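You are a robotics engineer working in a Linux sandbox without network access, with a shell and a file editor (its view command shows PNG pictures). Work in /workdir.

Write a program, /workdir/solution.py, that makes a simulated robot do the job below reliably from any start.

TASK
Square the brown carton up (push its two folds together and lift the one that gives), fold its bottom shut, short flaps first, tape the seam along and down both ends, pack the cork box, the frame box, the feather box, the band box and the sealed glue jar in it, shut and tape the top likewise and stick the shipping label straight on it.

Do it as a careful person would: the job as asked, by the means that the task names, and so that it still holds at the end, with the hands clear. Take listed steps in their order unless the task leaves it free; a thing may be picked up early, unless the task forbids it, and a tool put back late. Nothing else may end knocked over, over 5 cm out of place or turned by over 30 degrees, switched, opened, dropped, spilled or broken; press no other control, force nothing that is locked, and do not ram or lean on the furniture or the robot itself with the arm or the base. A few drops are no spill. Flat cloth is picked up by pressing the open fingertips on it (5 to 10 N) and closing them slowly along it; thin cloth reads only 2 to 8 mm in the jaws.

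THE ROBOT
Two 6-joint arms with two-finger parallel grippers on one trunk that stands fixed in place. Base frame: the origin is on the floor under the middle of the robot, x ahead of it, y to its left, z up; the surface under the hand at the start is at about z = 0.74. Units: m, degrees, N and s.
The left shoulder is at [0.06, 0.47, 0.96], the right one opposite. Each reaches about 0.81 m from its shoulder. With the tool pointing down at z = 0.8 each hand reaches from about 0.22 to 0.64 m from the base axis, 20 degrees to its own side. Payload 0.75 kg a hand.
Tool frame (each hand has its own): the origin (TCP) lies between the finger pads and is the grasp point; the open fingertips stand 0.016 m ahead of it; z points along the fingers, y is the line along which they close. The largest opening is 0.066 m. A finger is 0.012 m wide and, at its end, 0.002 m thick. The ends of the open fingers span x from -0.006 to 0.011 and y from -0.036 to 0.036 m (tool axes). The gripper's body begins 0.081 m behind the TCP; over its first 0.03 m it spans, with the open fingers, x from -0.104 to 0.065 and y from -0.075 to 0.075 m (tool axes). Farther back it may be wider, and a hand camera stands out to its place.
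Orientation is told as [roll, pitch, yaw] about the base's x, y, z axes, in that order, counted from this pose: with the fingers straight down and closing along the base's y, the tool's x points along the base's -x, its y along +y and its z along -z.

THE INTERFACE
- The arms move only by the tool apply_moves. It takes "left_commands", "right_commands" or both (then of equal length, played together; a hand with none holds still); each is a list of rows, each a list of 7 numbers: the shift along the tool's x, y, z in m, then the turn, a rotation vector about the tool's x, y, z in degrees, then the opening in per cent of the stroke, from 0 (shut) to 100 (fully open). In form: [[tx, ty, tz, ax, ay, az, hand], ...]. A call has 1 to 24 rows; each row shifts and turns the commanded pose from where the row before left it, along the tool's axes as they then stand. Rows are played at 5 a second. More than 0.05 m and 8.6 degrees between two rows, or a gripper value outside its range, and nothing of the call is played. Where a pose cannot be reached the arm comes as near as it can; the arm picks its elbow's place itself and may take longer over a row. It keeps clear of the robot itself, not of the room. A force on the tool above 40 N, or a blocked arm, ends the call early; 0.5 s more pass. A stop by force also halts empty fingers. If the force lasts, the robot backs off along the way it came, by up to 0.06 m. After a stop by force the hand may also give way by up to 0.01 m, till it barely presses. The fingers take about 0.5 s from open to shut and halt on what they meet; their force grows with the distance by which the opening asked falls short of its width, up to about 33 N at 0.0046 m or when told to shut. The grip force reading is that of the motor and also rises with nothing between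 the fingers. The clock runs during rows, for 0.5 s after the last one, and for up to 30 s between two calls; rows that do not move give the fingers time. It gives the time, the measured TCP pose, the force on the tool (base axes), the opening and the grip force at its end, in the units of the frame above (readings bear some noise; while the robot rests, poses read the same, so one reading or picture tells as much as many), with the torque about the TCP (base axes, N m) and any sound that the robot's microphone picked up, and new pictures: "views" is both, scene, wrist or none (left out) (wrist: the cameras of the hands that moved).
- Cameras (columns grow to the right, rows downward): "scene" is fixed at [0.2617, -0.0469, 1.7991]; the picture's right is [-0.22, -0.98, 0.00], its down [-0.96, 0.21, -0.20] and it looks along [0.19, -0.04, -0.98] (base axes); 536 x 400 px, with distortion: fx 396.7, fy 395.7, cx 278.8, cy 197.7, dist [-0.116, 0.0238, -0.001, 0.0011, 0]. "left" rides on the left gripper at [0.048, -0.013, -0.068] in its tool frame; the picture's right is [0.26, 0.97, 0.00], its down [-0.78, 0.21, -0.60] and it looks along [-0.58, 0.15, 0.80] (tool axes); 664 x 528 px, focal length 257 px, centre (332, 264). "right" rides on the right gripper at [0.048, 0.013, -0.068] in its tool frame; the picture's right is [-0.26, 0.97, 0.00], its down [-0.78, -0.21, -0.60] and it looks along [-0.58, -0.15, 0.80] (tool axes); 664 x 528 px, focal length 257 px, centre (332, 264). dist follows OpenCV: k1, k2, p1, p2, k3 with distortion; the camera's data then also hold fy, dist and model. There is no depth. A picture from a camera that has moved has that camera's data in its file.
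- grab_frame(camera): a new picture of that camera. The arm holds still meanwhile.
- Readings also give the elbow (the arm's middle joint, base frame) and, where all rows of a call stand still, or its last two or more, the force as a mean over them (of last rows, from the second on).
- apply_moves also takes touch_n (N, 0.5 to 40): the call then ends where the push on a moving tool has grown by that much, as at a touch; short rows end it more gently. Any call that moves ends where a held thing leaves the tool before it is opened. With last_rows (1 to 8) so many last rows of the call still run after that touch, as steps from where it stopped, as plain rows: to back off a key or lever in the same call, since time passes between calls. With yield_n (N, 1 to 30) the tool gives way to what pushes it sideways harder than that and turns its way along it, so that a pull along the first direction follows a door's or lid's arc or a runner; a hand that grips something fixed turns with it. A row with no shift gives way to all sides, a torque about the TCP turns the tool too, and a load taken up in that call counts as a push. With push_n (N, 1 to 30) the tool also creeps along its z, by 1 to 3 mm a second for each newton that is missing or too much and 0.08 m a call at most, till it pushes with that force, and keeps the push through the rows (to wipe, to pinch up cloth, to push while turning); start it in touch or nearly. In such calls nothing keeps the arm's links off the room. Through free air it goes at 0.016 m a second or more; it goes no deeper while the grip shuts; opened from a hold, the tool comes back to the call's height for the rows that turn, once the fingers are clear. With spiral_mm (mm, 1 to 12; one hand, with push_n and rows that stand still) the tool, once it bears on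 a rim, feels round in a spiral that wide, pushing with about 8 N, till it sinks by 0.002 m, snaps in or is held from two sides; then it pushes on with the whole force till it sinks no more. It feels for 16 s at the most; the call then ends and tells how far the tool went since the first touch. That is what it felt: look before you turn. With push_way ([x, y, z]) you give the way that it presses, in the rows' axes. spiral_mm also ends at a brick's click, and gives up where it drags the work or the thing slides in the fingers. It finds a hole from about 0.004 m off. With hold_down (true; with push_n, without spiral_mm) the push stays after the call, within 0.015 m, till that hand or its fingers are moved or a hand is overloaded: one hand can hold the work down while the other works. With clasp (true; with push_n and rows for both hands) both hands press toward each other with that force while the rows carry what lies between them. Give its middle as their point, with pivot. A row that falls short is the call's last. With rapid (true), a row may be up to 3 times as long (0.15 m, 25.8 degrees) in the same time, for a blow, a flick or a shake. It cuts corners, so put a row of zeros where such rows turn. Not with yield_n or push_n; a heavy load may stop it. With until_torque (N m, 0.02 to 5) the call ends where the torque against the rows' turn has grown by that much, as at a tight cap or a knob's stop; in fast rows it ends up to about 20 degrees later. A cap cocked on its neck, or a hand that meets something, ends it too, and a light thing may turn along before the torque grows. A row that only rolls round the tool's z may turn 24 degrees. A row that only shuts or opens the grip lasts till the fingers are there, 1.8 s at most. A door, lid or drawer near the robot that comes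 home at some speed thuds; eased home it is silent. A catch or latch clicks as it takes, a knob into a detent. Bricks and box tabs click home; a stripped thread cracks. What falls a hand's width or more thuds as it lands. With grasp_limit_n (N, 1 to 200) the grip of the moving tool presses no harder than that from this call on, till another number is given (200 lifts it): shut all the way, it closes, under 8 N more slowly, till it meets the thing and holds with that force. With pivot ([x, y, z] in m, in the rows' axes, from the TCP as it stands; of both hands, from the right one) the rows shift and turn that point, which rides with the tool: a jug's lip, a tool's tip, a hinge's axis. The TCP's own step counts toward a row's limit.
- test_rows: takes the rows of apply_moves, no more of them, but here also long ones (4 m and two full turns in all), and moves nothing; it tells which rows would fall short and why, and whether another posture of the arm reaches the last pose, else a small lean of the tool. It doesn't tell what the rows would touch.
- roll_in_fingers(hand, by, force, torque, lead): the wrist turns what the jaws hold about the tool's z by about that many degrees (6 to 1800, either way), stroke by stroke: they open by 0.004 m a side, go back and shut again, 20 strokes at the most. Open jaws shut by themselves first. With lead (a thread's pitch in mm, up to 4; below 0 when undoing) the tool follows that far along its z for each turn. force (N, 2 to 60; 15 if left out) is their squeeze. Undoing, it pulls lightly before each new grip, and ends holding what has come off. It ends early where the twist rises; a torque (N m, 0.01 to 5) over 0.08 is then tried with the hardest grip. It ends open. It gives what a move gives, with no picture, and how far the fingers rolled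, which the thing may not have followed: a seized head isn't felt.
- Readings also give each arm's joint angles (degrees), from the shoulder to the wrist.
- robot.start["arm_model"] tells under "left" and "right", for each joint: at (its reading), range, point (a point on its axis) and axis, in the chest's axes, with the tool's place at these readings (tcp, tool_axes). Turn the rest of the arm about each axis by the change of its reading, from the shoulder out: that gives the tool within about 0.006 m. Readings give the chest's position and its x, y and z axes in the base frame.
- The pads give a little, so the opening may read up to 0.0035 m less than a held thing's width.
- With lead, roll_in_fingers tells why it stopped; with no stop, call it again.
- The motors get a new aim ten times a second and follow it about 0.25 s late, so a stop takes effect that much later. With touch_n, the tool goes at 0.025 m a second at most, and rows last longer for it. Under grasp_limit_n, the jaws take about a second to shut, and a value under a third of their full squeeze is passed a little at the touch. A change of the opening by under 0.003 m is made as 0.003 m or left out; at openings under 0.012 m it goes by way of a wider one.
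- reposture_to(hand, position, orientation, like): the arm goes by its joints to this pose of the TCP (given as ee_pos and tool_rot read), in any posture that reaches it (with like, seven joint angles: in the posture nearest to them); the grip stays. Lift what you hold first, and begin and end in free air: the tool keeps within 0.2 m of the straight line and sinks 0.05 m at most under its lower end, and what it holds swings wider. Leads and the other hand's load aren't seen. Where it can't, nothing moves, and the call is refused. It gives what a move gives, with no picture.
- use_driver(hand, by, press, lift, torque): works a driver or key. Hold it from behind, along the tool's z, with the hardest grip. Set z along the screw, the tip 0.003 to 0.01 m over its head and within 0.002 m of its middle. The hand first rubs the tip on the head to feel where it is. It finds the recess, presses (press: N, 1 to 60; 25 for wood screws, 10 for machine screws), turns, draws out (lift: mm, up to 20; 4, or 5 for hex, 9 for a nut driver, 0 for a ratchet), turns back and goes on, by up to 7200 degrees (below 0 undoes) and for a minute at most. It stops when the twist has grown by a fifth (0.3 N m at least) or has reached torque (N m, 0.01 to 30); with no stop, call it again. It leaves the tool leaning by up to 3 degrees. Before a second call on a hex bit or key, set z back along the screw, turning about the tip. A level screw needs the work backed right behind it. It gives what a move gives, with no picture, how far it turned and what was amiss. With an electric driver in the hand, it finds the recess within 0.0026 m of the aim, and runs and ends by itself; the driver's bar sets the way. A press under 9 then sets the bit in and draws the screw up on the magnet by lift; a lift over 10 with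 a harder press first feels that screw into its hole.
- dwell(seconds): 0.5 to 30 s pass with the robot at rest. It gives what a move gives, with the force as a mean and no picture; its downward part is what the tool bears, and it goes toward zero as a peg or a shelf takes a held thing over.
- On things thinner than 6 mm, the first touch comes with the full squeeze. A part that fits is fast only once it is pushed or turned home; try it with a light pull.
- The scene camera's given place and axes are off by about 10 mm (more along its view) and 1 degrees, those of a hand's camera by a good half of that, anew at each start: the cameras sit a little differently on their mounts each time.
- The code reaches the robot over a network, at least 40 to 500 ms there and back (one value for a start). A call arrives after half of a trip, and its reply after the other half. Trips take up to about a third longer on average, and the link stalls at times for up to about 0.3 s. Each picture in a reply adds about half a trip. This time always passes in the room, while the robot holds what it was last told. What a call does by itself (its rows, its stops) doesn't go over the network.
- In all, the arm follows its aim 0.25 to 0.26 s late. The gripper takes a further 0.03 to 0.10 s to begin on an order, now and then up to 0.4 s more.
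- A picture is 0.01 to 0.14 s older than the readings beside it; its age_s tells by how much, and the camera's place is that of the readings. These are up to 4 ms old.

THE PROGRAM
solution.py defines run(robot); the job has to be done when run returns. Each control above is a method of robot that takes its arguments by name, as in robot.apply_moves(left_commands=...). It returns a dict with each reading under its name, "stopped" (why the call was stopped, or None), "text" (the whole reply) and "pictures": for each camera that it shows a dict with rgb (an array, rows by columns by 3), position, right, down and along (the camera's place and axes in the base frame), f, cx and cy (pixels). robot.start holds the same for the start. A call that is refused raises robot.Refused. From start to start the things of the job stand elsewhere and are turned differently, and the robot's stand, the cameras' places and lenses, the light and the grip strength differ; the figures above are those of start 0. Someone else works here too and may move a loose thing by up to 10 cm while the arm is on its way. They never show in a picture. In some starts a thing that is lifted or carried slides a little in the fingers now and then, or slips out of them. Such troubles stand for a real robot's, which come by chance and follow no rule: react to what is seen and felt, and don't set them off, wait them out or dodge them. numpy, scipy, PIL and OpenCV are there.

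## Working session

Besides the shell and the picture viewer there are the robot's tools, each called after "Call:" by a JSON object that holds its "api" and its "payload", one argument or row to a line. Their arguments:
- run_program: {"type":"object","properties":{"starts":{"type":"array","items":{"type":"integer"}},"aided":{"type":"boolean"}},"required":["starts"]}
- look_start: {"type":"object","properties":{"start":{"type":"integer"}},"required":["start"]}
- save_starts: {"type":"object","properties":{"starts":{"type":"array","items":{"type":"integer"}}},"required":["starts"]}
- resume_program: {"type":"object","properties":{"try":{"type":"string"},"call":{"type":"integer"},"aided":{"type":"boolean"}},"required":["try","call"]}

Start 0 reads:
time_s: 0.0
left_ee_pos: [0.3338, 0.1178, 1.0073]
left_tool_rot: [0.7, 0.5, -0.1]
left_ft_force: [0.3, -0.5, -0.1]
left_moment: [-0.03, -0.04, 0.01]
left_grip_width: 0.0659
left_gripper_force: 0.0
left_joint angles: [52.2, 18.1, 0.0, 75.6, 0.0, 87.2, 52.0]
left_elbow: [0.1523, 0.352, 1.2269]
right_ee_pos: [0.3259, -0.1389, 1.0225]
right_tool_rot: [-0.6, 0.4, 0.1]
right_ft_force: [0.5, 0.5, 0.9]
right_moment: [0.0, -0.04, 0.02]
right_grip_width: 0.0659
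right_gripper_force: 0.1
right_joint angles: [51.3, 13.5, 0.0, 79.5, -0.1, 87.8, 51.2]
right_elbow: [0.14, -0.37, 1.2382]
chest position: [-0.0001, 0.0, 0.9601]
chest axes: [[1.0, 0.0, 0.0], [0.0, 1.0, 0.0], [0.0, 0.0, 1.0]]
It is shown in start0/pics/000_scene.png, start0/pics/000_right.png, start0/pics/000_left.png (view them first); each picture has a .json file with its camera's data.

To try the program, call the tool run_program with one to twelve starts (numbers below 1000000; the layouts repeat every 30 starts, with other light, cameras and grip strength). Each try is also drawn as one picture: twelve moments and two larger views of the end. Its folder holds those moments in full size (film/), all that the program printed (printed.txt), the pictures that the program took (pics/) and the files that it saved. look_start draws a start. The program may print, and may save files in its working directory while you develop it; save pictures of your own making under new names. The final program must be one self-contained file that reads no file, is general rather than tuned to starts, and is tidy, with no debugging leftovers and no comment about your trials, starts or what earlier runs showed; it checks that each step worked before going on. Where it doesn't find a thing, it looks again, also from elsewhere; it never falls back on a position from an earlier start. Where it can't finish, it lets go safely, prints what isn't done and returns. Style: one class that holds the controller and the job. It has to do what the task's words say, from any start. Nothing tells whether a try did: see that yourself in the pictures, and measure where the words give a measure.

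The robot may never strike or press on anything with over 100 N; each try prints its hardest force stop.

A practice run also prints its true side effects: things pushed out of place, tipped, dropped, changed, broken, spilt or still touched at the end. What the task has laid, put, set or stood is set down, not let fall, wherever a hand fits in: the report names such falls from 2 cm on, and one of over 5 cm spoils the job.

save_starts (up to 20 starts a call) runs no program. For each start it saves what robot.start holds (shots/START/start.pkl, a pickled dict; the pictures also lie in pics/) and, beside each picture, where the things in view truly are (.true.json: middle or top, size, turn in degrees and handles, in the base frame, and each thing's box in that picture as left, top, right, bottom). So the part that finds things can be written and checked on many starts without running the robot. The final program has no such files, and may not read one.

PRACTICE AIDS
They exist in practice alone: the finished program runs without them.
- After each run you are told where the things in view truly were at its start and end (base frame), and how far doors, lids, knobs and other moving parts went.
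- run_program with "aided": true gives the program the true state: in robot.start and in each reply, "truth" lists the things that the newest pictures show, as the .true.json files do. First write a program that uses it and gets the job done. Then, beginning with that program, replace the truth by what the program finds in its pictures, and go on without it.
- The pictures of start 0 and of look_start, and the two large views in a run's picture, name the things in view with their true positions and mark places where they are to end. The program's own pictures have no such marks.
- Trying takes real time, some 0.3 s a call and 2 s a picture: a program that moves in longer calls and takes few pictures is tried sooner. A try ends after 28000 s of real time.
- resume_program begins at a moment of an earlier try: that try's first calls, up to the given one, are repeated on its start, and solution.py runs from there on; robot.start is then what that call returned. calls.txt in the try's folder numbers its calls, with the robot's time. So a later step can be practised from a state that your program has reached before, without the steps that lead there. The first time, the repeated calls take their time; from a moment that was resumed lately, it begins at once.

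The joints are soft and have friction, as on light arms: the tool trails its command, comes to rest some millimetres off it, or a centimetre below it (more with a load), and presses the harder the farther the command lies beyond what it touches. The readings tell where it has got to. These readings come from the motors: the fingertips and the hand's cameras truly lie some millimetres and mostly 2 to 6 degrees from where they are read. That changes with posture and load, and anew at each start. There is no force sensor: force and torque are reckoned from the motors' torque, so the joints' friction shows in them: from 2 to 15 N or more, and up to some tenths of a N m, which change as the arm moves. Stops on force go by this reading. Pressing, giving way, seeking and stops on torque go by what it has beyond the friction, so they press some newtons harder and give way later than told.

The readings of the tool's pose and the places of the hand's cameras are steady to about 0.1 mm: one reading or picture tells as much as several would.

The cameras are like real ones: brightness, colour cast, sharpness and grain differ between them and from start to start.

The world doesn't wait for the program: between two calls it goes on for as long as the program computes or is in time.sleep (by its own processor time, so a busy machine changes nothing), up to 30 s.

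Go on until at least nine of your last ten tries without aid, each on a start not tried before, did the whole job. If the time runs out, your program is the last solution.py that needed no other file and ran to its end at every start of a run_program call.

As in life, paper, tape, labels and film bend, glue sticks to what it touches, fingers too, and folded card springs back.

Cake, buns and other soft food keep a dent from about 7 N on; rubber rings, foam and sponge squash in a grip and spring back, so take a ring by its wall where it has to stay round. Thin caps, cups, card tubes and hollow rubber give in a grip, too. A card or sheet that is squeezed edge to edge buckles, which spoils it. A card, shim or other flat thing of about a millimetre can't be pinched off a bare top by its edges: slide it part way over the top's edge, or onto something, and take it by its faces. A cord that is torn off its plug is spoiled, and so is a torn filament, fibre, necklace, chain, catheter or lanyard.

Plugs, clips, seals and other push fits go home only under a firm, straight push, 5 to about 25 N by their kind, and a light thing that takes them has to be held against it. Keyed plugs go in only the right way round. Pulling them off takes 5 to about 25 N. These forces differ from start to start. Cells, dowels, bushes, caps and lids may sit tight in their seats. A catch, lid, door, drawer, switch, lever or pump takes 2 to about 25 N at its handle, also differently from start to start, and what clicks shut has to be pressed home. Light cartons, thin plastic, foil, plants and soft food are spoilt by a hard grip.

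```bash
cd /workdir && ls -laR . | head -50 && for f in start0/pics/*.json; do echo $f; cat $f; echo; done; nproc; free -g; python3 -V
```

```text
.:
total 16
drwxr-xr-x  4 agent agent 4096 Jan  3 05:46 .
drwxr-xr-x 22 root  root  4096 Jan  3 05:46 ..
drwxr-xr-x  2 agent agent 4096 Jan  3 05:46 pics
drwxr-xr-x  3 agent agent 4096 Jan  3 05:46 start0

./pics:
total 8
drwxr-xr-x 2 agent agent 4096 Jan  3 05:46 .
drwxr-xr-x 4 agent agent 4096 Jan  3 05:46 ..

./start0:
total 12
drwxr-xr-x 3 agent agent 4096 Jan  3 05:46 .
drwxr-xr-x 4 agent agent 4096 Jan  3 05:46 ..
drwxr-xr-x 2 agent agent 4096 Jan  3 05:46 pics

./start0/pics:
total 1248
drwxr-xr-x 2 agent agent   4096 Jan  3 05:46 .
drwxr-xr-x 3 agent agent   4096 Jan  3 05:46 ..
-rw-r--r-- 1 agent agent    198 Jan  1  1970 000_left.json
-rw-r--r-- 1 agent agent 504938 Jan  1  1970 000_left.png
-rw-r--r-- 1 agent agent    199 Jan  1  1970 000_right.json
-rw-r--r-- 1 agent agent 442835 Jan  1  1970 000_right.png
-rw-r--r-- 1 agent agent    274 Jan  1  1970 000_scene.json
-rw-r--r-- 1 agent agent 300247 Jan  1  1970 000_scene.png
start0/pics/000_left.json
{"position": [0.2865, 0.1045, 1.0765], "right": [-0.2549, 0.9669, 0.0144], "down": [0.7811, 0.1971, 0.5926], "along": [0.5702, 0.1623, -0.8054], "f": 257.3, "cx": 332.0, "cy": 264.0, "age_s": 0.018}
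start0/pics/000_right.json
{"position": [0.2786, -0.1263, 1.0904], "right": [0.255, 0.9669, -0.0127], "down": [0.7801, -0.198, 0.5935], "along": [0.5714, -0.1612, -0.8047], "f": 257.3, "cx": 332.0, "cy": 264.0, "age_s": 0.025}
start0/pics/000_scene.json
{"position": [0.2617, -0.0469, 1.7991], "right": [-0.2193, -0.9757, 0.0], "down": [-0.9561, 0.2149, -0.199], "along": [0.1942, -0.0436, -0.98], "f": 396.7, "cx": 278.8, "cy": 197.7, "fy": 395.7, "dist": [-0.116, 0.0238, -0.001, 0.0011, 0], "model": "radial", "age_s": 0.071}
2
               total        used        free      shared  buff/cache   available
Mem:               3           0           3           0           0           3
Swap:              0           0           0
Python 3.13.15
```

View /workdir/start0/pics/000_scene.png

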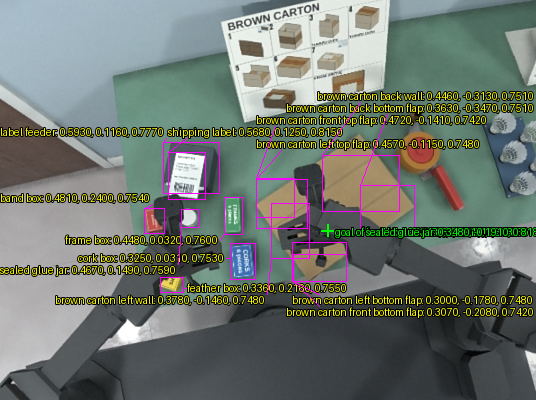

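View /workdir/start0/pics/000_left.png

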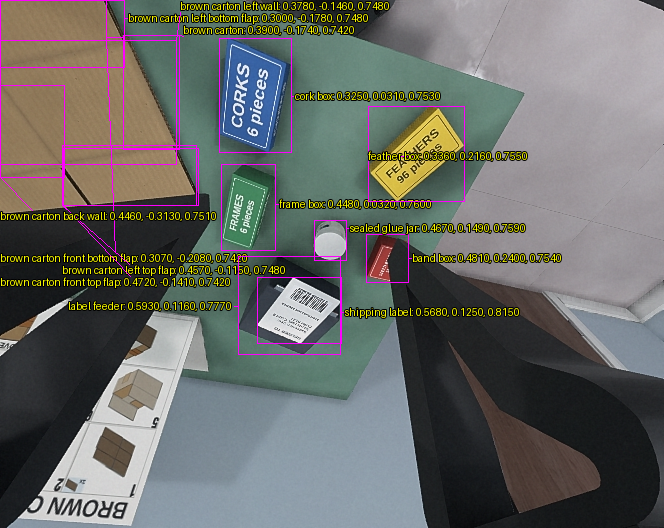

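View /workdir/start0/pics/000_right.png

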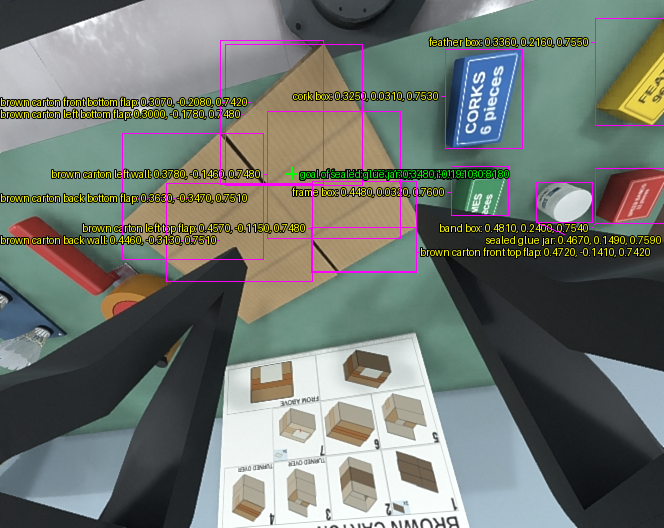

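Call:
{"api": "save_starts", "payload": {
  "starts": [0,1,2,3,4,5,6,7,8,9,10,11,12,13,14,15,16,17,18,19]
}}

```text
shots/0: start.pkl, pics/000_scene.true.json, pics/000_right.true.json, pics/000_left.true.json
shots/1: start.pkl, pics/000_scene.true.json, pics/000_right.true.json, pics/000_left.true.json
shots/2: start.pkl, pics/000_scene.true.json, pics/000_right.true.json, pics/000_left.true.json
shots/3: start.pkl, pics/000_scene.true.json, pics/000_right.true.json, pics/000_left.true.json
shots/4: start.pkl, pics/000_scene.true.json, pics/000_right.true.json, pics/000_left.true.json
shots/5: start.pkl, pics/000_scene.true.json, pics/000_right.true.json, pics/000_left.true.json
shots/6: start.pkl, pics/000_scene.true.json, pics/000_right.true.json, pics/000_left.true.json
shots/7: start.pkl, pics/000_scene.true.json, pics/000_right.true.json, pics/000_left.true.json
shots/8: start.pkl, pics/000_scene.true.json, pics/000_right.true.json, pics/000_left.true.json
shots/9: start.pkl, pics/000_scene.true.json, pics/000_right.true.json, pics/000_left.true.json
shots/10: start.pkl, pics/000_scene.true.json, pics/000_right.true.json, pics/000_left.true.json
shots/11: start.pkl, pics/000_scene.true.json, pics/000_right.true.json, pics/000_left.true.json
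shots/12: start.pkl, pics/000_scene.true.json, pics/000_right.true.json, pics/000_left.true.json
shots/13: start.pkl, pics/000_scene.true.json, pics/000_right.true.json, pics/000_left.true.json
shots/14: start.pkl, pics/000_scene.true.json, pics/000_right.true.json, pics/000_left.true.json
shots/15: start.pkl, pics/000_scene.true.json, pics/000_right.true.json, pics/000_left.true.json
shots/16: start.pkl, pics/000_scene.true.json, pics/000_right.true.json, pics/000_left.true.json
shots/17: start.pkl, pics/000_scene.true.json, pics/000_right.true.json, pics/000_left.true.json
shots/18: start.pkl, pics/000_scene.true.json, pics/000_right.true.json, pics/000_left.true.json
shots/19: start.pkl, pics/000_scene.true.json, pics/000_right.true.json, pics/000_left.true.json
```

Call:
{"api": "look_start", "payload": {
  "start": 0
}}

```text
time_s: 0.0
left_ee_pos: [0.3338, 0.1178, 1.0073]
left_tool_rot: [0.7, 0.5, -0.1]
left_ft_force: [0.3, -0.5, -0.1]
left_moment: [-0.03, -0.04, 0.01]
left_grip_width: 0.0659
left_gripper_force: 0.0
left_joint angles: [52.2, 18.1, 0.0, 75.6, 0.0, 87.2, 52.0]
left_elbow: [0.1523, 0.352, 1.2269]
right_ee_pos: [0.3259, -0.1389, 1.0225]
right_tool_rot: [-0.6, 0.4, 0.1]
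right_ft_force: [0.5, 0.5, 0.9]
right_moment: [0.0, -0.04, 0.02]
right_grip_width: 0.0659
right_gripper_force: 0.1
right_joint angles: [51.3, 13.5, 0.0, 79.5, -0.1, 87.8, 51.2]
right_elbow: [0.14, -0.37, 1.2382]
chest position: [-0.0001, 0.0, 0.9601]
chest axes: [[1.0, 0.0, 0.0], [0.0, 1.0, 0.0], [0.0, 0.0, 1.0]]
pictures: runs/002_start0/pics/000_scene.png, runs/002_start0/pics/000_right.png, runs/002_start0/pics/000_left.png
```

```bash
cd /workdir && cat shots/0/pics/000_scene.true.json; echo; ls shots/0/pics; python3 -c "
import pickle
d=pickle.load(open('shots/0/start.pkl','rb'))
for k,v in d.items():
    if k!='pictures': print(k,':',v)
for k,v in d['pictures'].items(): print(k,{a:b for a,b in v.items() if a!='rgb'})
"; pip list 2>/dev/null
```

```text
{"time_s": 0.0, "things": [{"name": "brown carton", "centre": [0.39, -0.174, 0.742], "size": [0.21, 0.101, 0.004], "yaw": -68.0, "tilt": 0, "foot_top_z": [0.74, 0.743]}, {"name": "cork box", "centre": [0.325, 0.031, 0.753], "size": [0.084, 0.055, 0.027], "yaw": 174.0, "tilt": 0, "foot_top_z": [0.74, 0.767], "box": [230, 243, 255, 279]}, {"name": "brown carton inside", "top": [0.348, -0.191, 0.818], "size": [0.198, 0.138], "yaw": -68.0}, {"name": "frame box", "centre": [0.448, 0.032, 0.76], "size": [0.095, 0.042, 0.04], "yaw": 171.0, "tilt": 0, "foot_top_z": [0.74, 0.78], "box": [224, 197, 242, 234]}, {"name": "feather box", "centre": [0.336, 0.216, 0.755], "size": [0.09, 0.05, 0.03], "yaw": 150.0, "tilt": 0, "foot_top_z": [0.74, 0.77], "box": [160, 277, 183, 292]}, {"name": "band box", "centre": [0.481, 0.24, 0.754], "size": [0.06, 0.045, 0.029], "yaw": 179.0, "tilt": 0, "foot_top_z": [0.74, 0.769], "box": [144, 208, 164, 233]}, {"name": "sealed glue jar", "centre": [0.467, 0.149, 0.759], "size": [0.044, 0.044, 0.038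], "yaw": -27.0, "tilt": 0, "foot_top_z": [0.74, 0.778], "box": [181, 209, 198, 227]}, {"name": "shipping label", "centre": [0.568, 0.125, 0.815], "size": [0.076, 0.114, 0.0], "yaw": -110.0, "tilt": 0, "foot_top_z": [0.814, 0.816], "box": [168, 152, 205, 199]}, {"name": "brown carton left bottom flap", "centre": [0.3, -0.178, 0.748], "handles": [[0.281, -0.212, 0.749]], "moves": "turns", "axis": [0.37, -0.93, 0.03], "pivot": [0.335, -0.164, 0.748], "now": 0.0, "shut_open": [90.0, 0.0], "box": [292, 242, 346, 281]}, {"name": "brown carton left wall", "centre": [0.378, -0.146, 0.748], "moves": "turns", "axis": [-0.93, -0.37, 0.0], "pivot": [0.406, -0.216, 0.749], "now": 2.0, "shut_open": [90.0, 0.0], "box": [271, 203, 309, 258]}, {"name": "brown carton front bottom flap", "centre": [0.307, -0.208, 0.742], "handles": [[0.267, -0.187, 0.742]], "moves": "turns", "axis": [-0.37, 0.93, 0.0], "pivot": [0.343, -0.193, 0.742], "now": 0.0, "shut_open": [90.0, 0.0], "box": [293, 254, 346, 281]}, {"name": "brown carton left top flap", "centre": [0.457, -0.115, 0.748], "handles": [[0.485, -0.103, 0.748]], "moves": "turns", "axis": [-0.37, 0.93, -0.03], "pivot": [0.422, -0.129, 0.748], "now": 0.0, "shut_open": [90.0, 0.0], "box": [256, 179, 307, 228]}, {"name": "brown carton front top flap", "centre": [0.472, -0.141, 0.742], "handles": [[0.5, -0.13, 0.742]], "moves": "turns", "axis": [0.37, -0.93, 0.0], "pivot": [0.437, -0.155, 0.742], "now": 0.0, "shut_open": [90.0, 0.0], "box": [256, 178, 294, 217]}, {"name": "brown carton back bottom flap", "centre": [0.363, -0.347, 0.751], "handles": [[0.348, -0.389, 0.751]], "moves": "turns", "axis": [0.37, -0.93, 0.0], "pivot": [0.399, -0.332, 0.751], "now": 0.0, "shut_open": [90.0, 0.0], "box": [360, 185, 414, 230]}, {"name": "brown carton back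 wall", "centre": [0.446, -0.313, 0.751], "moves": "turns", "axis": [-0.93, -0.37, 0.0], "pivot": [0.485, -0.411, 0.749], "now": 178.0, "shut_open": [90.0, 0.0], "box": [322, 155, 399, 211]}, {"name": "label feeder", "centre": [0.593, 0.116, 0.777], "size": [0.12, 0.118, 0.075], "yaw": -110.0, "tilt": 0, "foot_top_z": [0.74, 0.815], "box": [163, 142, 219, 193]}]}
000_left.json
000_left.png
000_left.true.json
000_right.json
000_right.png
000_right.true.json
000_scene.json
000_scene.png
000_scene.true.json
stopped : None
text : time_s: 0.0
left_ee_pos: [0.3338, 0.1178, 1.0073]
left_tool_rot: [0.7, 0.5, -0.1]
left_ft_force: [0.3, -0.5, -0.1]
left_moment: [-0.03, -0.04, 0.01]
left_grip_width: 0.0659
left_gripper_force: 0.0
left_joint angles: [52.2, 18.1, 0.0, 75.6, 0.0, 87.2, 52.0]
left_elbow: [0.1523, 0.352, 1.2269]
right_ee_pos: [0.3259, -0.1389, 1.0225]
right_tool_rot: [-0.6, 0.4, 0.1]
right_ft_force: [0.5, 0.5, 0.9]
right_moment: [0.0, -0.04, 0.02]
right_grip_width: 0.0659
right_gripper_force: 0.1
right_joint angles: [51.3, 13.5, 0.0, 79.5, -0.1, 87.8, 51.2]
right_elbow: [0.14, -0.37, 1.2382]
chest position: [-0.0001, 0.0, 0.9601]
chest axes: [[1.0, 0.0, 0.0], [0.0, 1.0, 0.0], [0.0, 0.0, 1.0]]
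time_s : 0.0
left_ee_pos : [0.3338, 0.1178, 1.0073]
left_tool_rot : [0.7, 0.5, -0.1]
left_ft_force : [0.3, -0.5, -0.1]
left_moment : [-0.03, -0.04, 0.01]
left_grip_width : 0.0659
left_gripper_force : 0.0
left_joint angles : [52.2, 18.1, 0.0, 75.6, 0.0, 87.2, 52.0]
left_elbow : [0.1523, 0.352, 1.2269]
right_ee_pos : [0.3259, -0.1389, 1.0225]
right_tool_rot : [-0.6, 0.4, 0.1]
right_ft_force : [0.5, 0.5, 0.9]
right_moment : [0.0, -0.04, 0.02]
right_grip_width : 0.0659
right_gripper_force : 0.1
right_joint angles : [51.3, 13.5, 0.0, 79.5, -0.1, 87.8, 51.2]
right_elbow : [0.14, -0.37, 1.2382]
chest position : [-0.0001, 0.0, 0.9601]
chest axes : [[1.0, 0.0, 0.0], [0.0, 1.0, 0.0], [0.0, 0.0, 1.0]]
arm_model : {'left': {'at': [52.16, 18.12, 0.0, 75.58, 0.0, 87.21, 52.04], 'range': [[-175.0, 175.0], [-104.0, 70.0], [0.0, 0.0], [2.0, 178.0], [-175.0, 175.0], [-105.0, 126.0], [-175.0, 175.0]], 'point': [[0.06, 0.47, -0.0481], [0.06, 0.47, 0.0], [0.06, 0.47, 0.0], [0.152, 0.3516, 0.2666], [0.2744, 0.194, 0.2537], [0.3356, 0.1152, 0.2472], [0.3346, 0.1165, 0.1425]], 'axis': [[0.0, 0.0, -1.0], [0.7897, 0.6135, 0.0], [0.0, 0.0, 0.0], [0.7897, 0.6135, 0.0], [-0.6122, 0.788, 0.0645], [0.7897, 0.6135, 0.0001], [0.0097, -0.0125, 0.9999]], 'slides': [False, False, False, False, False, False, False], 'tcp': [0.3338, 0.1177, 0.0475], 'tool_axes': [[-1.0, 0.0012, 0.0089], [0.0013, 0.9999, 0.0125], [-0.0089, 0.0125, -0.9999]]}, 'right': {'at': [51.26, 13.47, 0.0, 79.52, -0.05, 87.79, 51.16], 'range': [[-175.0, 175.0], [-104.0, 70.0], [0.0, 0.0], [2.0, 178.0], [-175.0, 175.0], [-105.0, 126.0], [-175.0, 175.0]], 'point': [[0.06, -0.47, -0.048], [0.06, -0.47, 0.0], [0.06, -0.47, 0.0], [0.14, -0.3703, 0.2779], [0.2649, -0.2145, 0.2675], [0.3274, -0.1366, 0.2623], [0.3266, -0.1378, 0.1575]], 'axis':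 [[0.0, 0.0, 1.0], [-0.78, 0.6258, 0.0], [0.0, 0.0, 0.0], [-0.78, 0.6258, 0.0], [0.6249, 0.779, -0.0521], [-0.78, 0.6257, -0.0009], [-0.0078, -0.0111, -0.9999]], 'slides': [False, False, False, False, False, False, False], 'tcp': [0.326, -0.1389, 0.0625], 'tool_axes': [[-1.0, -0.0009, 0.007], [-0.001, 0.9999, -0.0111], [-0.007, -0.0111, -0.9999]]}}
scene {'position': array([ 0.2617, -0.0469,  1.7991]), 'right': array([-0.2193, -0.9757,  0.    ]), 'down': array([-0.9561,  0.2149, -0.199 ]), 'along': array([ 0.1942, -0.0436, -0.98  ]), 'f': 396.7, 'cx': 278.8, 'cy': 197.7, 'fy': 395.7, 'dist': array([-0.116 ,  0.0238, -0.001 ,  0.0011,  0.    ]), 'model': 'radial', 'age_s': 0.071}
right {'position': array([ 0.2786, -0.1263,  1.0904]), 'right': array([ 0.255 ,  0.9669, -0.0127]), 'down': array([ 0.7801, -0.198 ,  0.5935]), 'along': array([ 0.5714, -0.1612, -0.8047]), 'f': 257.3, 'cx': 332.0, 'cy': 264.0, 'age_s': 0.025}
left {'position': array([0.2865, 0.1045, 1.0765]), 'right': array([-0.2549,  0.9669,  0.0144]), 'down': array([0.7811, 0.1971, 0.5926]), 'along': array([ 0.5702,  0.1623, -0.8054]), 'f': 257.3, 'cx': 332.0, 'cy': 264.0, 'age_s': 0.018}
```

Call:
{"api": "save_starts", "payload": {
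  "starts": [20,21,22,23,24,25,26,27,28,29]
}}

```text
shots/20: start.pkl, pics/000_scene.true.json, pics/000_right.true.json, pics/000_left.true.json
shots/21: start.pkl, pics/000_scene.true.json, pics/000_right.true.json, pics/000_left.true.json
shots/22: start.pkl, pics/000_scene.true.json, pics/000_right.true.json, pics/000_left.true.json
shots/23: start.pkl, pics/000_scene.true.json, pics/000_right.true.json, pics/000_left.true.json
shots/24: start.pkl, pics/000_scene.true.json, pics/000_right.true.json, pics/000_left.true.json
shots/25: start.pkl, pics/000_scene.true.json, pics/000_right.true.json, pics/000_left.true.json
shots/26: start.pkl, pics/000_scene.true.json, pics/000_right.true.json, pics/000_left.true.json
shots/27: start.pkl, pics/000_scene.true.json, pics/000_right.true.json, pics/000_left.true.json
shots/28: start.pkl, pics/000_scene.true.json, pics/000_right.true.json, pics/000_left.true.json
shots/29: start.pkl, pics/000_scene.true.json, pics/000_right.true.json, pics/000_left.true.json
```

```bash
cd /workdir && mkdir -p tools tmp && cat > tools/mont.py <<'E'
import sys
from PIL import Image, ImageDraw
def mont(files,out,cols=3,scale=1.0,labels=None):
    ims=[Image.open(f).convert('RGB') for f in files]
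    ims=[i.resize((int(i.width*scale),int(i.height*scale)),Image.LANCZOS) for i in ims]
    w=max(i.width for i in ims);h=max(i.height for i in ims)
    rows=(len(ims)+cols-1)//cols
    M=Image.new('RGB',(w*cols,h*rows))
    for k,i in enumerate(ims):
        M.paste(i,((k%cols)*w,(k//cols)*h))
        ImageDraw.Draw(M).text(((k%cols)*w+3,(k//cols)*h+3),labels[k] if labels else files[k][-40:],fill=(255,0,0))
    M.save(out)
if __name__=='__main__':
    mont(sys.argv[4:],sys.argv[1],int(sys.argv[2]),float(sys.argv[3]))
E
python3 tools/mont.py tmp/m1.png 3 1 $(for i in 0 1 2 3 4 5 6 7 8 9 10 11; do echo shots/$i/pics/000_scene.png; done)
python3 tools/mont.py tmp/m2.png 3 1 $(for i in 12 13 14 15 16 17 18 19 20; do echo shots/$i/pics/000_scene.png; done)
python3 tools/mont.py tmp/m3.png 3 1 $(for i in 21 22 23 24 25 26 27 28 29; do echo shots/$i/pics/000_scene.png; done)
python3 -c "
import importlib
for m in ['numpy','scipy','cv2','PIL','matplotlib','mujoco','torch','sklearn','numba']:
    try: print(m, importlib.import_module(m).__version__)
    except Exception as e: print(m,'no')
"; which gcc g++ cc
```

```text
numpy 2.3.5
scipy 1.16.1
cv2 4.12.0
PIL 12.3.0
matplotlib no
mujoco 3.10.0
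torch no
sklearn no
numba nowhich: no gcc in (/usr/local/sbin:/usr/local/bin:/usr/sbin:/usr/bin:/sbin:/bin)
which: no g++ in (/usr/local/sbin:/usr/local/bin:/usr/sbin:/usr/bin:/sbin:/bin)
which: no cc in (/usr/local/sbin:/usr/local/bin:/usr/sbin:/usr/bin:/sbin:/bin)
```

View /workdir/tmp/m1.png

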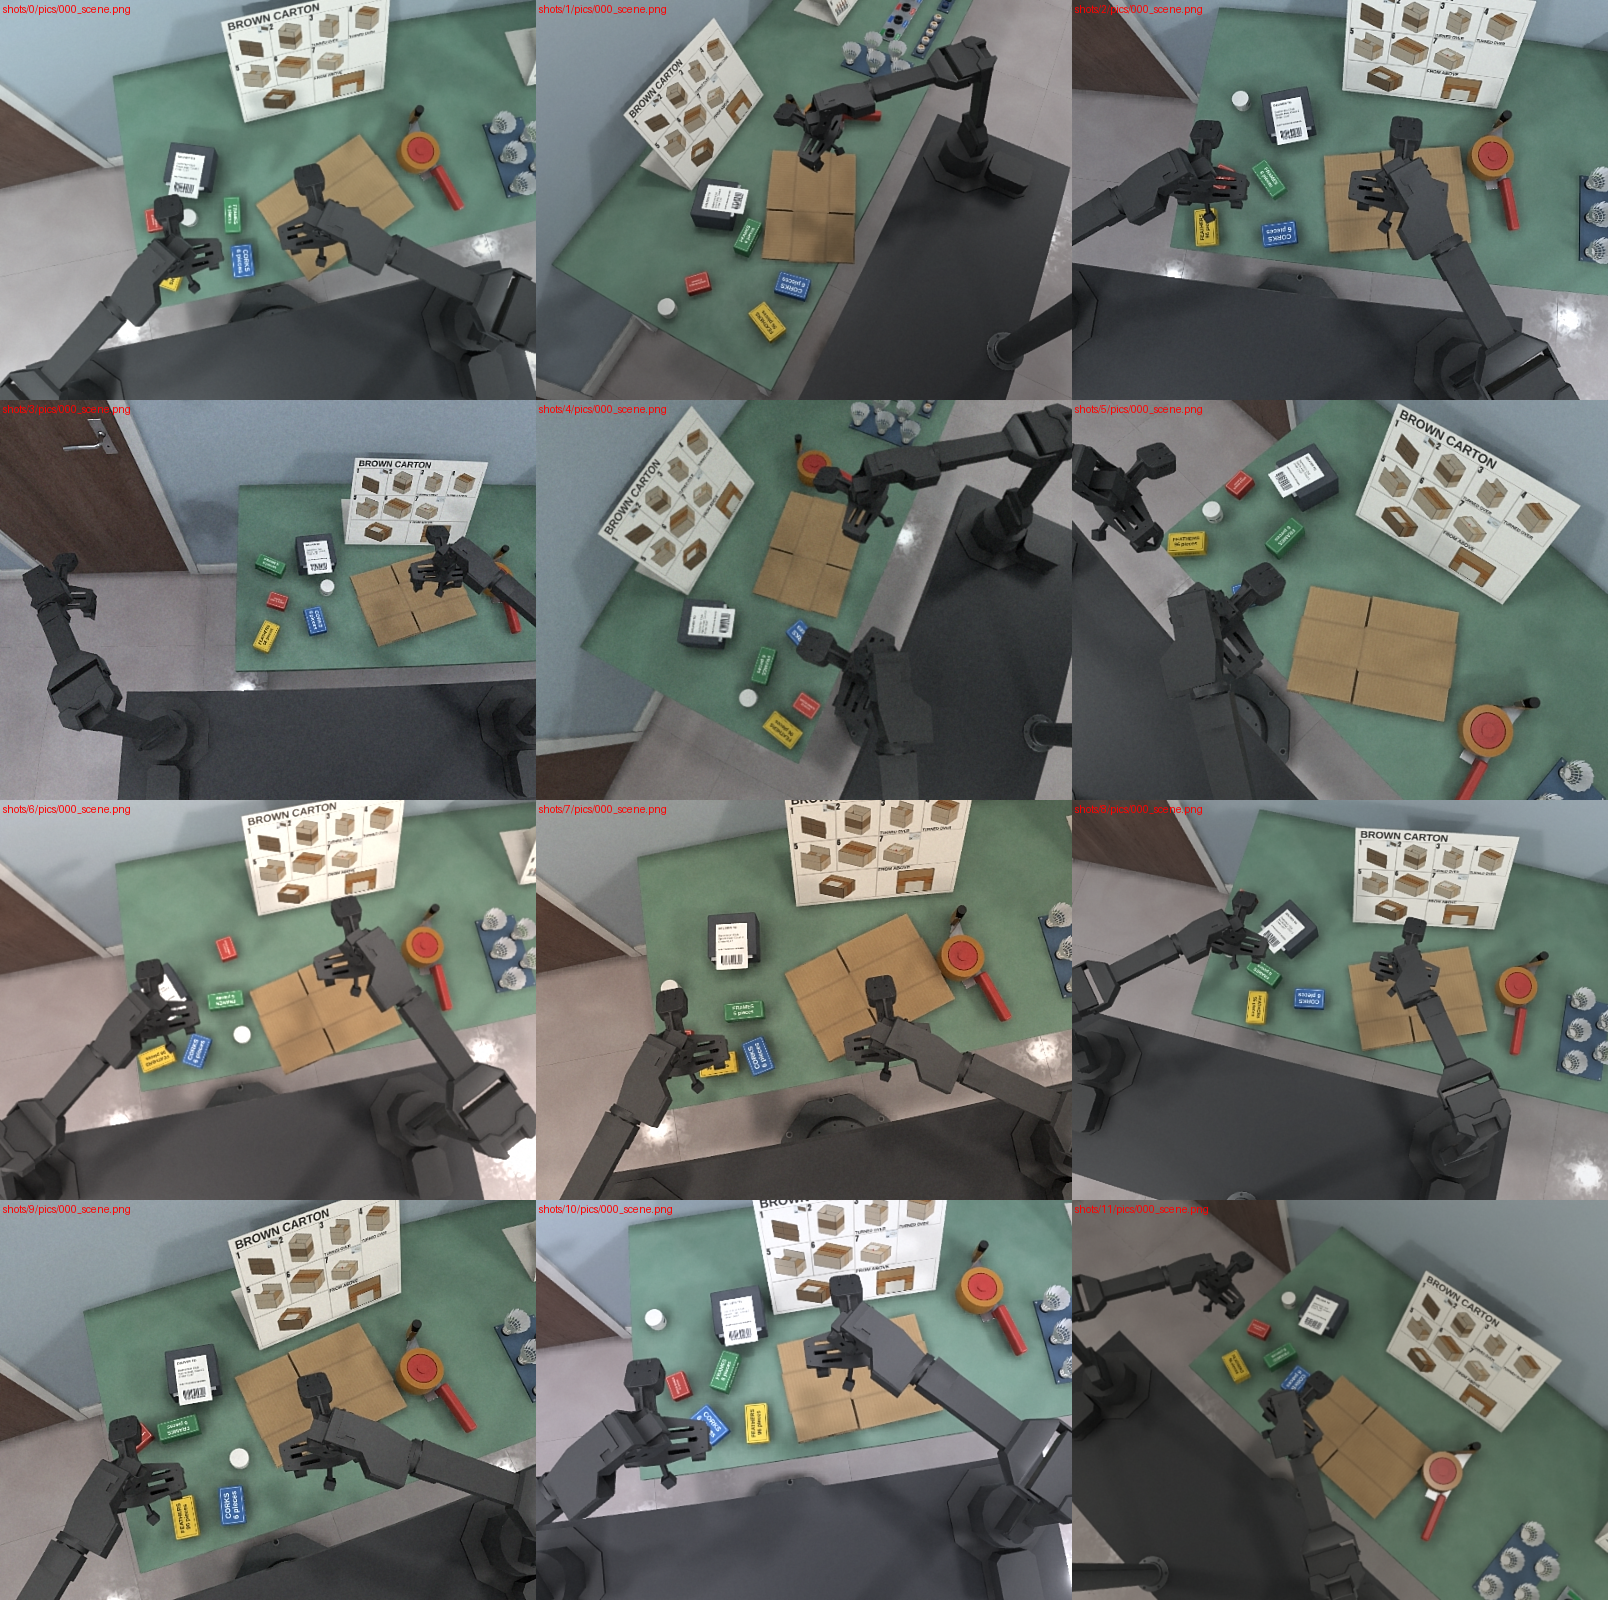

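```bash
cd /workdir && python3 -c "
import json,pickle,glob
names=set()
for s in range(30):
    T={}
    for c in ['scene','left','right']:
        for t in json.load(open(f'shots/{s}/pics/000_{c}.true.json'))['things']:
            T[t['name']]=t; names.add(t['name'])
    d=pickle.load(open(f'shots/{s}/start.pkl','rb'))
    p=d['pictures']['scene']
    print(s,'cam',p['position'],round(p['f']),p['rgb'].shape[:2],'L',d['left_ee_pos'],'R',d['right_ee_pos'],d['chest position'][2], d['arm_model']['left']['point'][1])
    print('    ',' | '.join(f\"{n.split()[-2][:5]} {T[n]['centre']} {T[n]['yaw']:.0f}\" for n in ['brown carton','label feeder'] if n in T), T['brown carton']['size'])
print(names)
for n in ['cork box','frame box','feather box','band box','sealed glue jar','shipping label']:
  S=set();P=[]
  for s in range(30):
    for c in ['scene','left','right']:
        for t in json.load(open(f'shots/{s}/pics/000_{c}.true.json'))['things']:
            if t['name']==n: S.add(tuple(t['size']));P.append(t['centre'])
  import numpy as np
  print(n,S,np.min(P,0),np.max(P,0))
"
```

```text
0 cam [ 0.2617 -0.0469  1.7991] 397 (400, 536) L [0.3338, 0.1178, 1.0073] R [0.3259, -0.1389, 1.0225] 0.9601 [0.06, 0.47, 0.0]
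     brown [0.39, -0.174, 0.742] -68 | label [0.593, 0.116, 0.777] -110 [0.21, 0.101, 0.004]
1 cam [0.1185 0.4195 1.9465] 478 (400, 536) L [0.338, 0.7053, 1.048] R [0.3725, -0.1895, 0.9954] 0.9599 [0.06, 0.47, 0.0]
     brown [0.366, -0.122, 0.742] -66 [0.21, 0.101, 0.004]
2 cam [ 0.2293 -0.199   1.7979] 429 (400, 536) L [0.3478, 0.0643, 0.9998] R [0.3606, -0.2632, 1.0809] 0.9599 [0.06, 0.47, 0.0]
     brown [0.426, -0.225, 0.742] -80 | label [0.616, -0.004, 0.777] -72 [0.21, 0.101, 0.004]
3 cam [0.0368 0.1856 1.8823] 378 (400, 536) L [0.3486, 0.6898, 0.9946] R [0.4075, -0.2208, 0.9909] 0.96 [0.06, 0.47, 0.0]Traceback (most recent call last):
  File "<string>", line 12, in <module>
    print('    ',' | '.join(f"{n.split()[-2][:5]} {T[n]['centre']} {T[n]['yaw']:.0f}" for n in ['brown carton','label feeder'] if n in T), T['brown carton']['size'])
                                                                                                                                           ~^^^^^^^^^^^^^^^^
KeyError: 'brown carton'
```

View /workdir/tmp/m2.png

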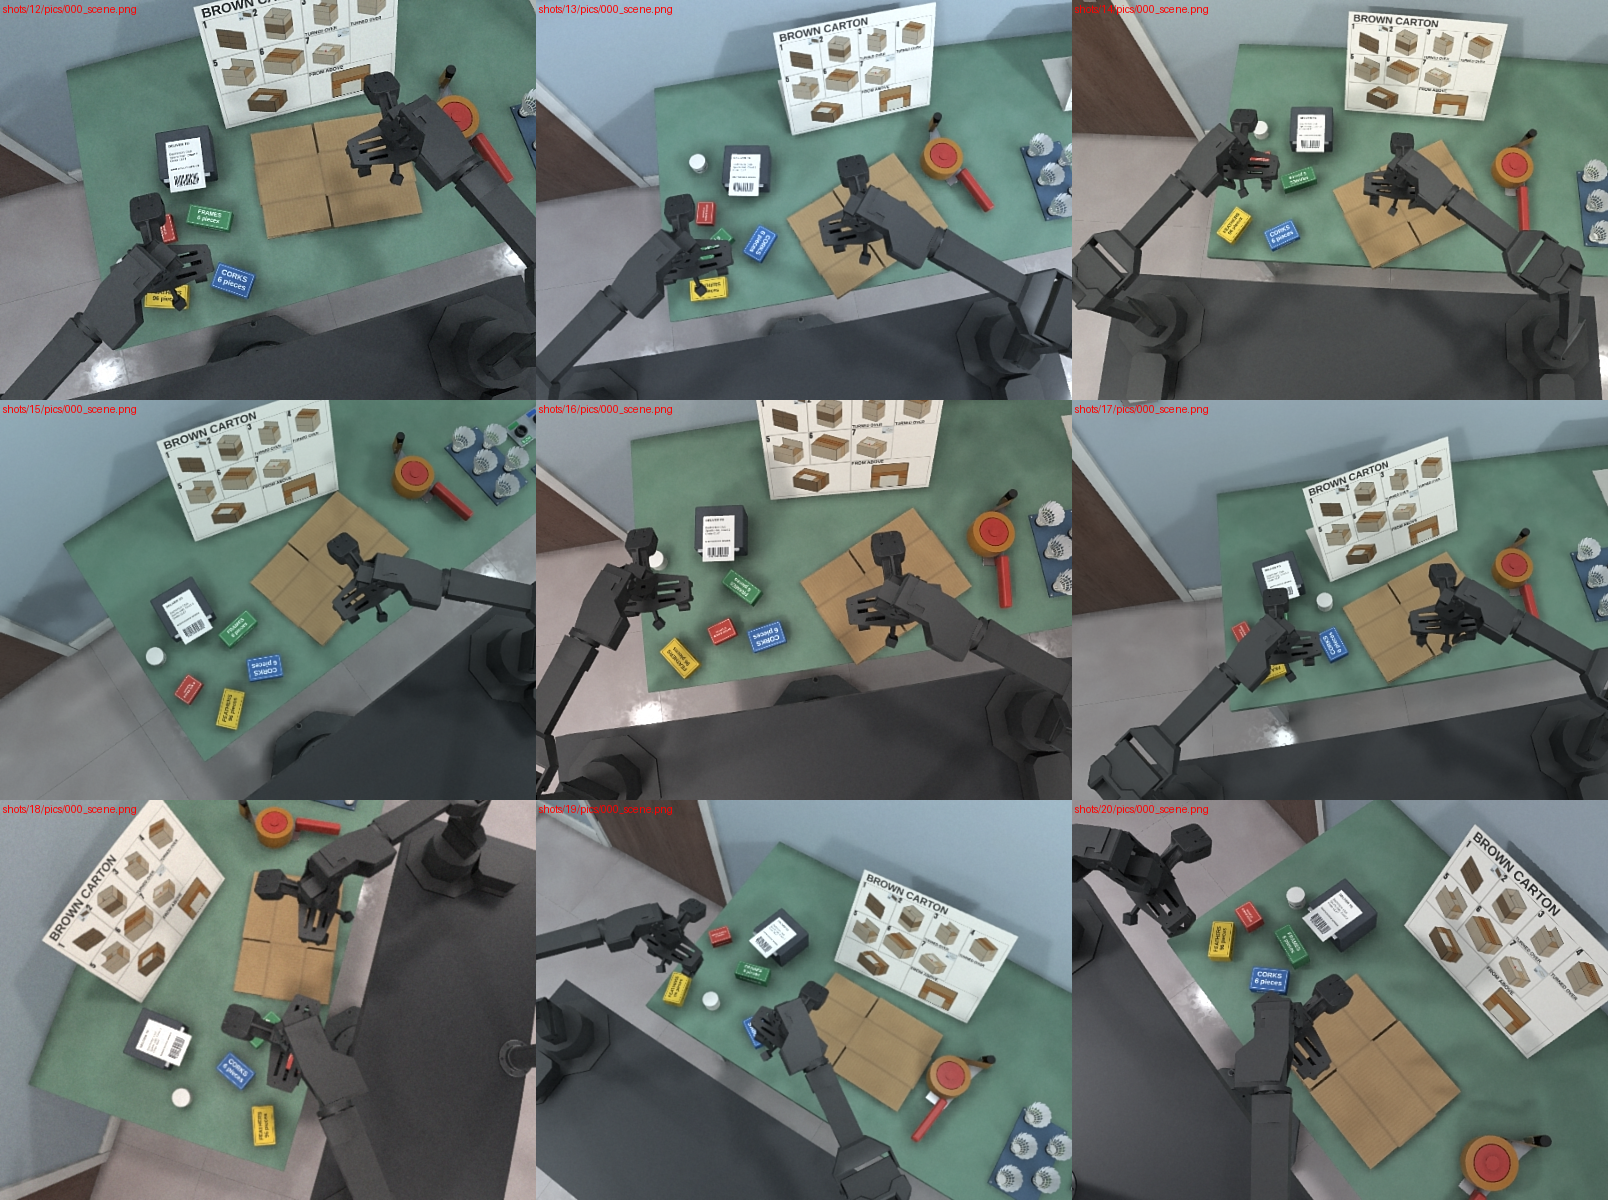

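```bash
cd /workdir && python3 -c "
import json,pickle,glob
import numpy as np
names=set()
for s in range(30):
    T={}
    for c in ['scene','left','right']:
        for t in json.load(open(f'shots/{s}/pics/000_{c}.true.json'))['things']:
            T[t['name']]=t; names.add(t['name'])
    d=pickle.load(open(f'shots/{s}/start.pkl','rb'))
    p=d['pictures']['scene']
    print(s,'cam',p['position'].round(2),round(p['f']),'L',np.round(d['left_ee_pos'],2),'R',np.round(d['right_ee_pos'],2),' | '.join(f\"{n.split()[-2][:5]} {T[n]['centre'][:2]} {T[n]['yaw']:.0f}\" for n in ['brown carton','shipping label'] if n in T), T['brown carton']['size'] if 'brown carton' in T and T['brown carton']['size']!=[0.21, 0.101, 0.004] else '')
print(names)
for n in sorted(names):
  S=set();P=[]
  for s in range(30):
    for c in ['scene','left','right']:
        for t in json.load(open(f'shots/{s}/pics/000_{c}.true.json'))['things']:
            if t['name']==n and 'size' in t and 'centre' in t: S.add(tuple(t['size']));P.append(t['centre'])
  if P: print(n,S,np.min(P,0),np.max(P,0))
"
```

```text
0 cam [ 0.26 -0.05  1.8 ] 397 L [0.33 0.12 1.01] R [ 0.33 -0.14  1.02] brown [0.39, -0.174] -68 | shipp [0.568, 0.125] -110 
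1 cam [0.12 0.42 1.95] 478 L [0.34 0.71 1.05] R [ 0.37 -0.19  1.  ] brown [0.366, -0.122] -66 | shipp [0.594, -0.06] -71 
2 cam [ 0.23 -0.2   1.8 ] 429 L [0.35 0.06 1.  ] R [ 0.36 -0.26  1.08] brown [0.426, -0.225] -80 | shipp [0.591, -0.012] -72 
3 cam [0.04 0.19 1.88] 378 L [0.35 0.69 0.99] R [ 0.41 -0.22  0.99] shipp [0.595, 0.045] -85 
4 cam [0.33 0.19 1.72] 354 L [0.27 0.1  1.07] R [ 0.39 -0.23  1.01] shipp [0.656, 0.084] -69 
5 cam [ 0.32 -0.29  1.75] 450 L [0.3  0.18 1.07] R [ 0.28 -0.08  1.06] brown [0.445, -0.16] -56 | shipp [0.649, 0.205] -103 
6 cam [ 0.21 -0.13  1.84] 406 L [0.35 0.04 1.01] R [ 0.4  -0.34  1.07] brown [0.368, -0.256] -77 | shipp [0.473, 0.094] -67 
7 cam [0.31 0.03 1.8 ] 425 L [0.38 0.24 0.99] R [ 0.34 -0.1   0.97] brown [0.49, -0.071] -74 | shipp [0.657, 0.172] -98 
8 cam [ 0.08 -0.23  2.12] 494 L [0.39 0.14 0.97] R [ 0.41 -0.26  0.98] brown [0.417, -0.24] -67 | shipp [0.527, 0.105] -124 
9 cam [0.23 0.01 1.78] 436 L [0.38 0.18 0.97] R [ 0.33 -0.12  1.02] brown [0.521, -0.144] -83 | shipp [0.63, 0.068] -98 
10 cam [ 0.17 -0.09  1.76] 427 L [0.27 0.12 1.08] R [ 0.37 -0.19  1.03] brown [0.416, -0.167] -86 | shipp [0.581, 0.022] -89 
11 cam [ 0.17 -0.35  2.12] 494 L [0.41 0.33 0.97] R [ 0.28 -0.07  1.08] shipp [0.621, 0.2] -74 
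12 cam [ 0.25 -0.11  1.77] 456 L [0.35 0.05 0.98] R [ 0.44 -0.35  0.99] brown [0.517, -0.237] -96 | shipp [0.593, 0.008] -96 
13 cam [ 0.17 -0.05  1.8 ] 408 L [0.32 0.15 1.02] R [ 0.32 -0.16  1.06] brown [0.389, -0.169] -68 | shipp [0.584, 0.059] -101 
14 cam [-0.01  0.01  2.08] 494 L [0.34 0.24 1.08] R [ 0.35 -0.08  1.  ] brown [0.399, -0.072] -61 | shipp [0.601, 0.145] -87 
15 cam [0.28 0.07 1.94] 483 L [0.35 0.68 1.01] R [ 0.36 -0.21  1.01] shipp [0.603, 0.091] -94 
16 cam [0.24 0.   1.79] 425 L [0.41 0.26 0.98] R [ 0.32 -0.15  1.05] brown [0.398, -0.148] -65 | shipp [0.59, 0.176] -97 
17 cam [0.02 0.08 2.03] 494 L [0.31 0.17 1.06] R [ 0.32 -0.15  1.05] brown [0.461, -0.116] -70 | shipp [0.616, 0.181] -80 
18 cam [0.32 0.22 1.73] 382 L [0.32 0.15 1.03] R [ 0.34 -0.1   1.02] brown [0.395, -0.103] -82 | shipp [0.613, 0.198] -94 
19 cam [ 0.07 -0.27  2.06] 494 L [0.33 0.25 1.03] R [ 0.28 -0.07  1.07] shipp [0.599, 0.192] -106 
20 cam [ 0.31 -0.29  1.75] 460 L [0.3  0.18 1.08] R [ 0.34 -0.11  0.98] brown [0.43, -0.105] -90 | shipp [0.585, 0.12] -90 
21 cam [0.04 0.73 1.73] 361 L [0.33 0.71 1.05] R [ 0.36 -0.21  1.03] shipp [0.556, 0.026] -73 
22 cam [0.23 0.17 1.77] 371 L [0.34 0.09 1.03] R [ 0.35 -0.22  1.03] brown [0.412, -0.225] -104 | shipp [0.579, 0.059] -117 
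23 cam [ 0.29 -0.34  1.76] 465 L [0.34 0.1  1.03] R [ 0.37 -0.19  1.  ] brown [0.46, -0.202] -96 | shipp [0.585, 0.02] -90 
24 cam [ 0.26 -0.    1.8 ] 441 L [0.33 0.14 1.05] R [ 0.37 -0.2   1.02] brown [0.447, -0.197] -61 | shipp [0.616, 0.062] -100 
25 cam [ 0.28 -0.26  1.81] 456 L [0.31 0.17 1.06] R [ 0.27 -0.1   1.08] brown [0.429, -0.1] -102 | shipp [0.618, 0.107] -92 
26 cam [0.22 0.13 1.73] 389 L [0.32 0.15 1.01] R [ 0.39 -0.22  1.03] brown [0.478, -0.163] -80 | shipp [0.598, 0.092] -119 
27 cam [0.09 0.16 2.04] 494 L [0.35 0.07 1.03] R [ 0.34 -0.25  1.07] brown [0.413, -0.229] -99 | shipp [0.61, 0.062] -93 
28 cam [-0.   -0.16  1.79] 478 L [0.36 0.21 1.05] R [ 0.34 -0.1   0.99] brown [0.358, -0.115] -76 | shipp [0.481, 0.095] -89 
29 cam [ 0.3  -0.06  1.77] 404 L [0.32 0.14 1.  ] R [ 0.32 -0.14  1.01] brown [0.407, -0.163] -95 | shipp [0.617, 0.118] -78 
{'feather box', 'brown carton left top flap', 'label feeder', 'brown carton back wall', 'cork box', 'shipping label', 'brown carton back top flap', 'brown carton left bottom flap', 'brown carton left wall', 'brown carton', 'brown carton inside', 'brown carton front bottom flap', 'frame box', 'sealed glue jar', 'red tape gun', 'brown carton back bottom flap', 'brown carton front top flap', 'leaflet', 'band box'}
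band box {(0.06, 0.045, 0.029)} [ 0.291 -0.09   0.754] [0.617 0.35  0.754]
brown carton {(0.21, 0.101, 0.004)} [ 0.358 -0.256  0.742] [ 0.521 -0.071  0.742]
cork box {(0.084, 0.055, 0.027)} [ 0.303 -0.028  0.753] [0.515 0.241 0.753]
feather box {(0.09, 0.05, 0.03)} [0.294 0.014 0.755] [0.462 0.353 0.755]
frame box {(0.095, 0.042, 0.04)} [ 0.376 -0.062  0.76 ] [0.593 0.207 0.76 ]
label feeder {(0.12, 0.118, 0.075)} [ 0.497 -0.004  0.777] [0.656 0.207 0.777]
leaflet {(0.42, 0.193, 0.265)} [ 0.771 -0.275  0.873] [ 0.771 -0.275  0.873]
red tape gun {(0.307, 0.125, 0.058)} [ 0.593 -0.501  0.769] [ 0.593 -0.501  0.769]
sealed glue jar {(0.044, 0.044, 0.038)} [ 0.309 -0.09   0.759] [0.661 0.349 0.759]
shipping label {(0.076, 0.114, 0.0)} [ 0.473 -0.06   0.815] [0.657 0.205 0.815]
```

```bash
cd /workdir && cat > tools/base0.py <<'E'
import json
import numpy as np
from scipy.spatial.transform import Rotation as Rot
from PIL import Image
np.set_printoptions(precision=4, suppress=True, linewidth=200)
R0=np.diag([-1.,1,-1])
def rpy(r): return Rot.from_euler('xyz',r,degrees=True).as_matrix()@R0
def to_rpy(R): return Rot.from_matrix(R@R0).as_euler('xyz',degrees=True)
def unit(v):
    v=np.asarray(v,float); return v/np.linalg.norm(v)
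class B:
    def __init__(s,robot):
        s.r=robot; s.last=robot.start
        s.cmd={h:s.pose(h) for h in ('left','right')}
        s.grip={h:100. for h in ('left','right')}
    def pose(s,h):
        return np.array(s.last[h+'_ee_pos'],float), rpy(s.last[h+'_tool_rot'])
    def go(s,h,p,R,g=None,v=0.04,w=8,**kw):
        p0,Ra=s.cmd[h]; p=np.array(p,float)
        if g is not None: s.grip[h]=g
        rv=Rot.from_matrix(Ra.T@R).as_rotvec()
        n=max(1,int(np.ceil(max(np.linalg.norm(p-p0)/v,np.degrees(np.linalg.norm(rv))/w))))
        rows=[];Rc=Ra
        for i in range(n):
            rows.append([*map(float,Rc.T@(p-p0)/n),*map(float,np.degrees(rv)/n),s.grip[h]])
            Rc=Rc@Rot.from_rotvec(rv/n).as_matrix()
        for i in range(0,n,24):
            s.last=s.r.apply_moves(**{h+'_commands':rows[i:i+24]},**kw)
        s.cmd[h]=(p,R)
        pm,Rm=s.pose(h)
        print(h,'t',s.last['time_s'],'cmd',p,'err',pm-p,np.degrees(Rot.from_matrix(Rm@R.T).as_rotvec()).round(1),'F',s.last[h+'_ft_force'],s.last['stopped'],s.last[h+'_joint angles'])
        return s.last
E
cat tools/base0.py > solution.py; cat >> solution.py <<'E'
def run(robot):
    b=B(robot)
    print([k for k in dir(robot) if not k.startswith('_')])
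    print(b.go('right',[0.45,-0.2,1.0],rpy([0,0,0]))['text'])
    for i in range(3): b.go('right',[0.45,-0.2,1.0],rpy([0,0,0]))
    b.go('right',[0.52,-0.2,0.98],rpy([0,-35,0]),views='wrist')
    b.go('right',[0.58,-0.1,0.96],rpy([0,-45,0]),views='wrist')
    b.go('right',[0.58,-0.3,0.96],rpy([0,-45,0]),views='wrist')
    b.go('right',[0.58,-0.3,0.86],rpy([0,-45,0]),views='wrist')
    b.go('right',[0.58,-0.1,0.86],rpy([0,-45,0]),views='wrist')
    b.go('right',[0.45,-0.3,0.95],rpy([0,0,0]))
    r=b.go('right',[0.43,-0.46,0.9],rpy([0,0,0]),views='both')
    print(r['text']); print(r.get('truth'))
    b.go('right',[0.5,-0.46,0.84],rpy([0,0,0]),views='wrist')
    b.go('right',[0.48,-0.36,0.80],rpy([0,-20,-90]),views='wrist')
    b.go('right',[0.52,-0.38,0.79],rpy([0,-40,-90]),views='wrist')
    b.go('right',[0.42,-0.38,0.79],rpy([0,-40,-90]),views='wrist')
    b.go('right',[0.42,-0.38,0.9],rpy([0,0,0]))
    b.go('right',[0.3,-0.65,1.0],rpy([0,0,0]))
    b.go('left',[0.5,0.12,0.9],rpy([0,0,0]),views='wrist')
    b.go('left',[0.47,0.14,0.83],rpy([0,-45,-20]),views='wrist')
    b.go('left',[0.56,0.24,0.83],rpy([0,-45,-110]),views='wrist')
    r=b.go('left',[0.3,0.6,1.0],rpy([0,0,0]),views='both')
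    print(r.get('truth'))
E
```

```text
(no output)
```

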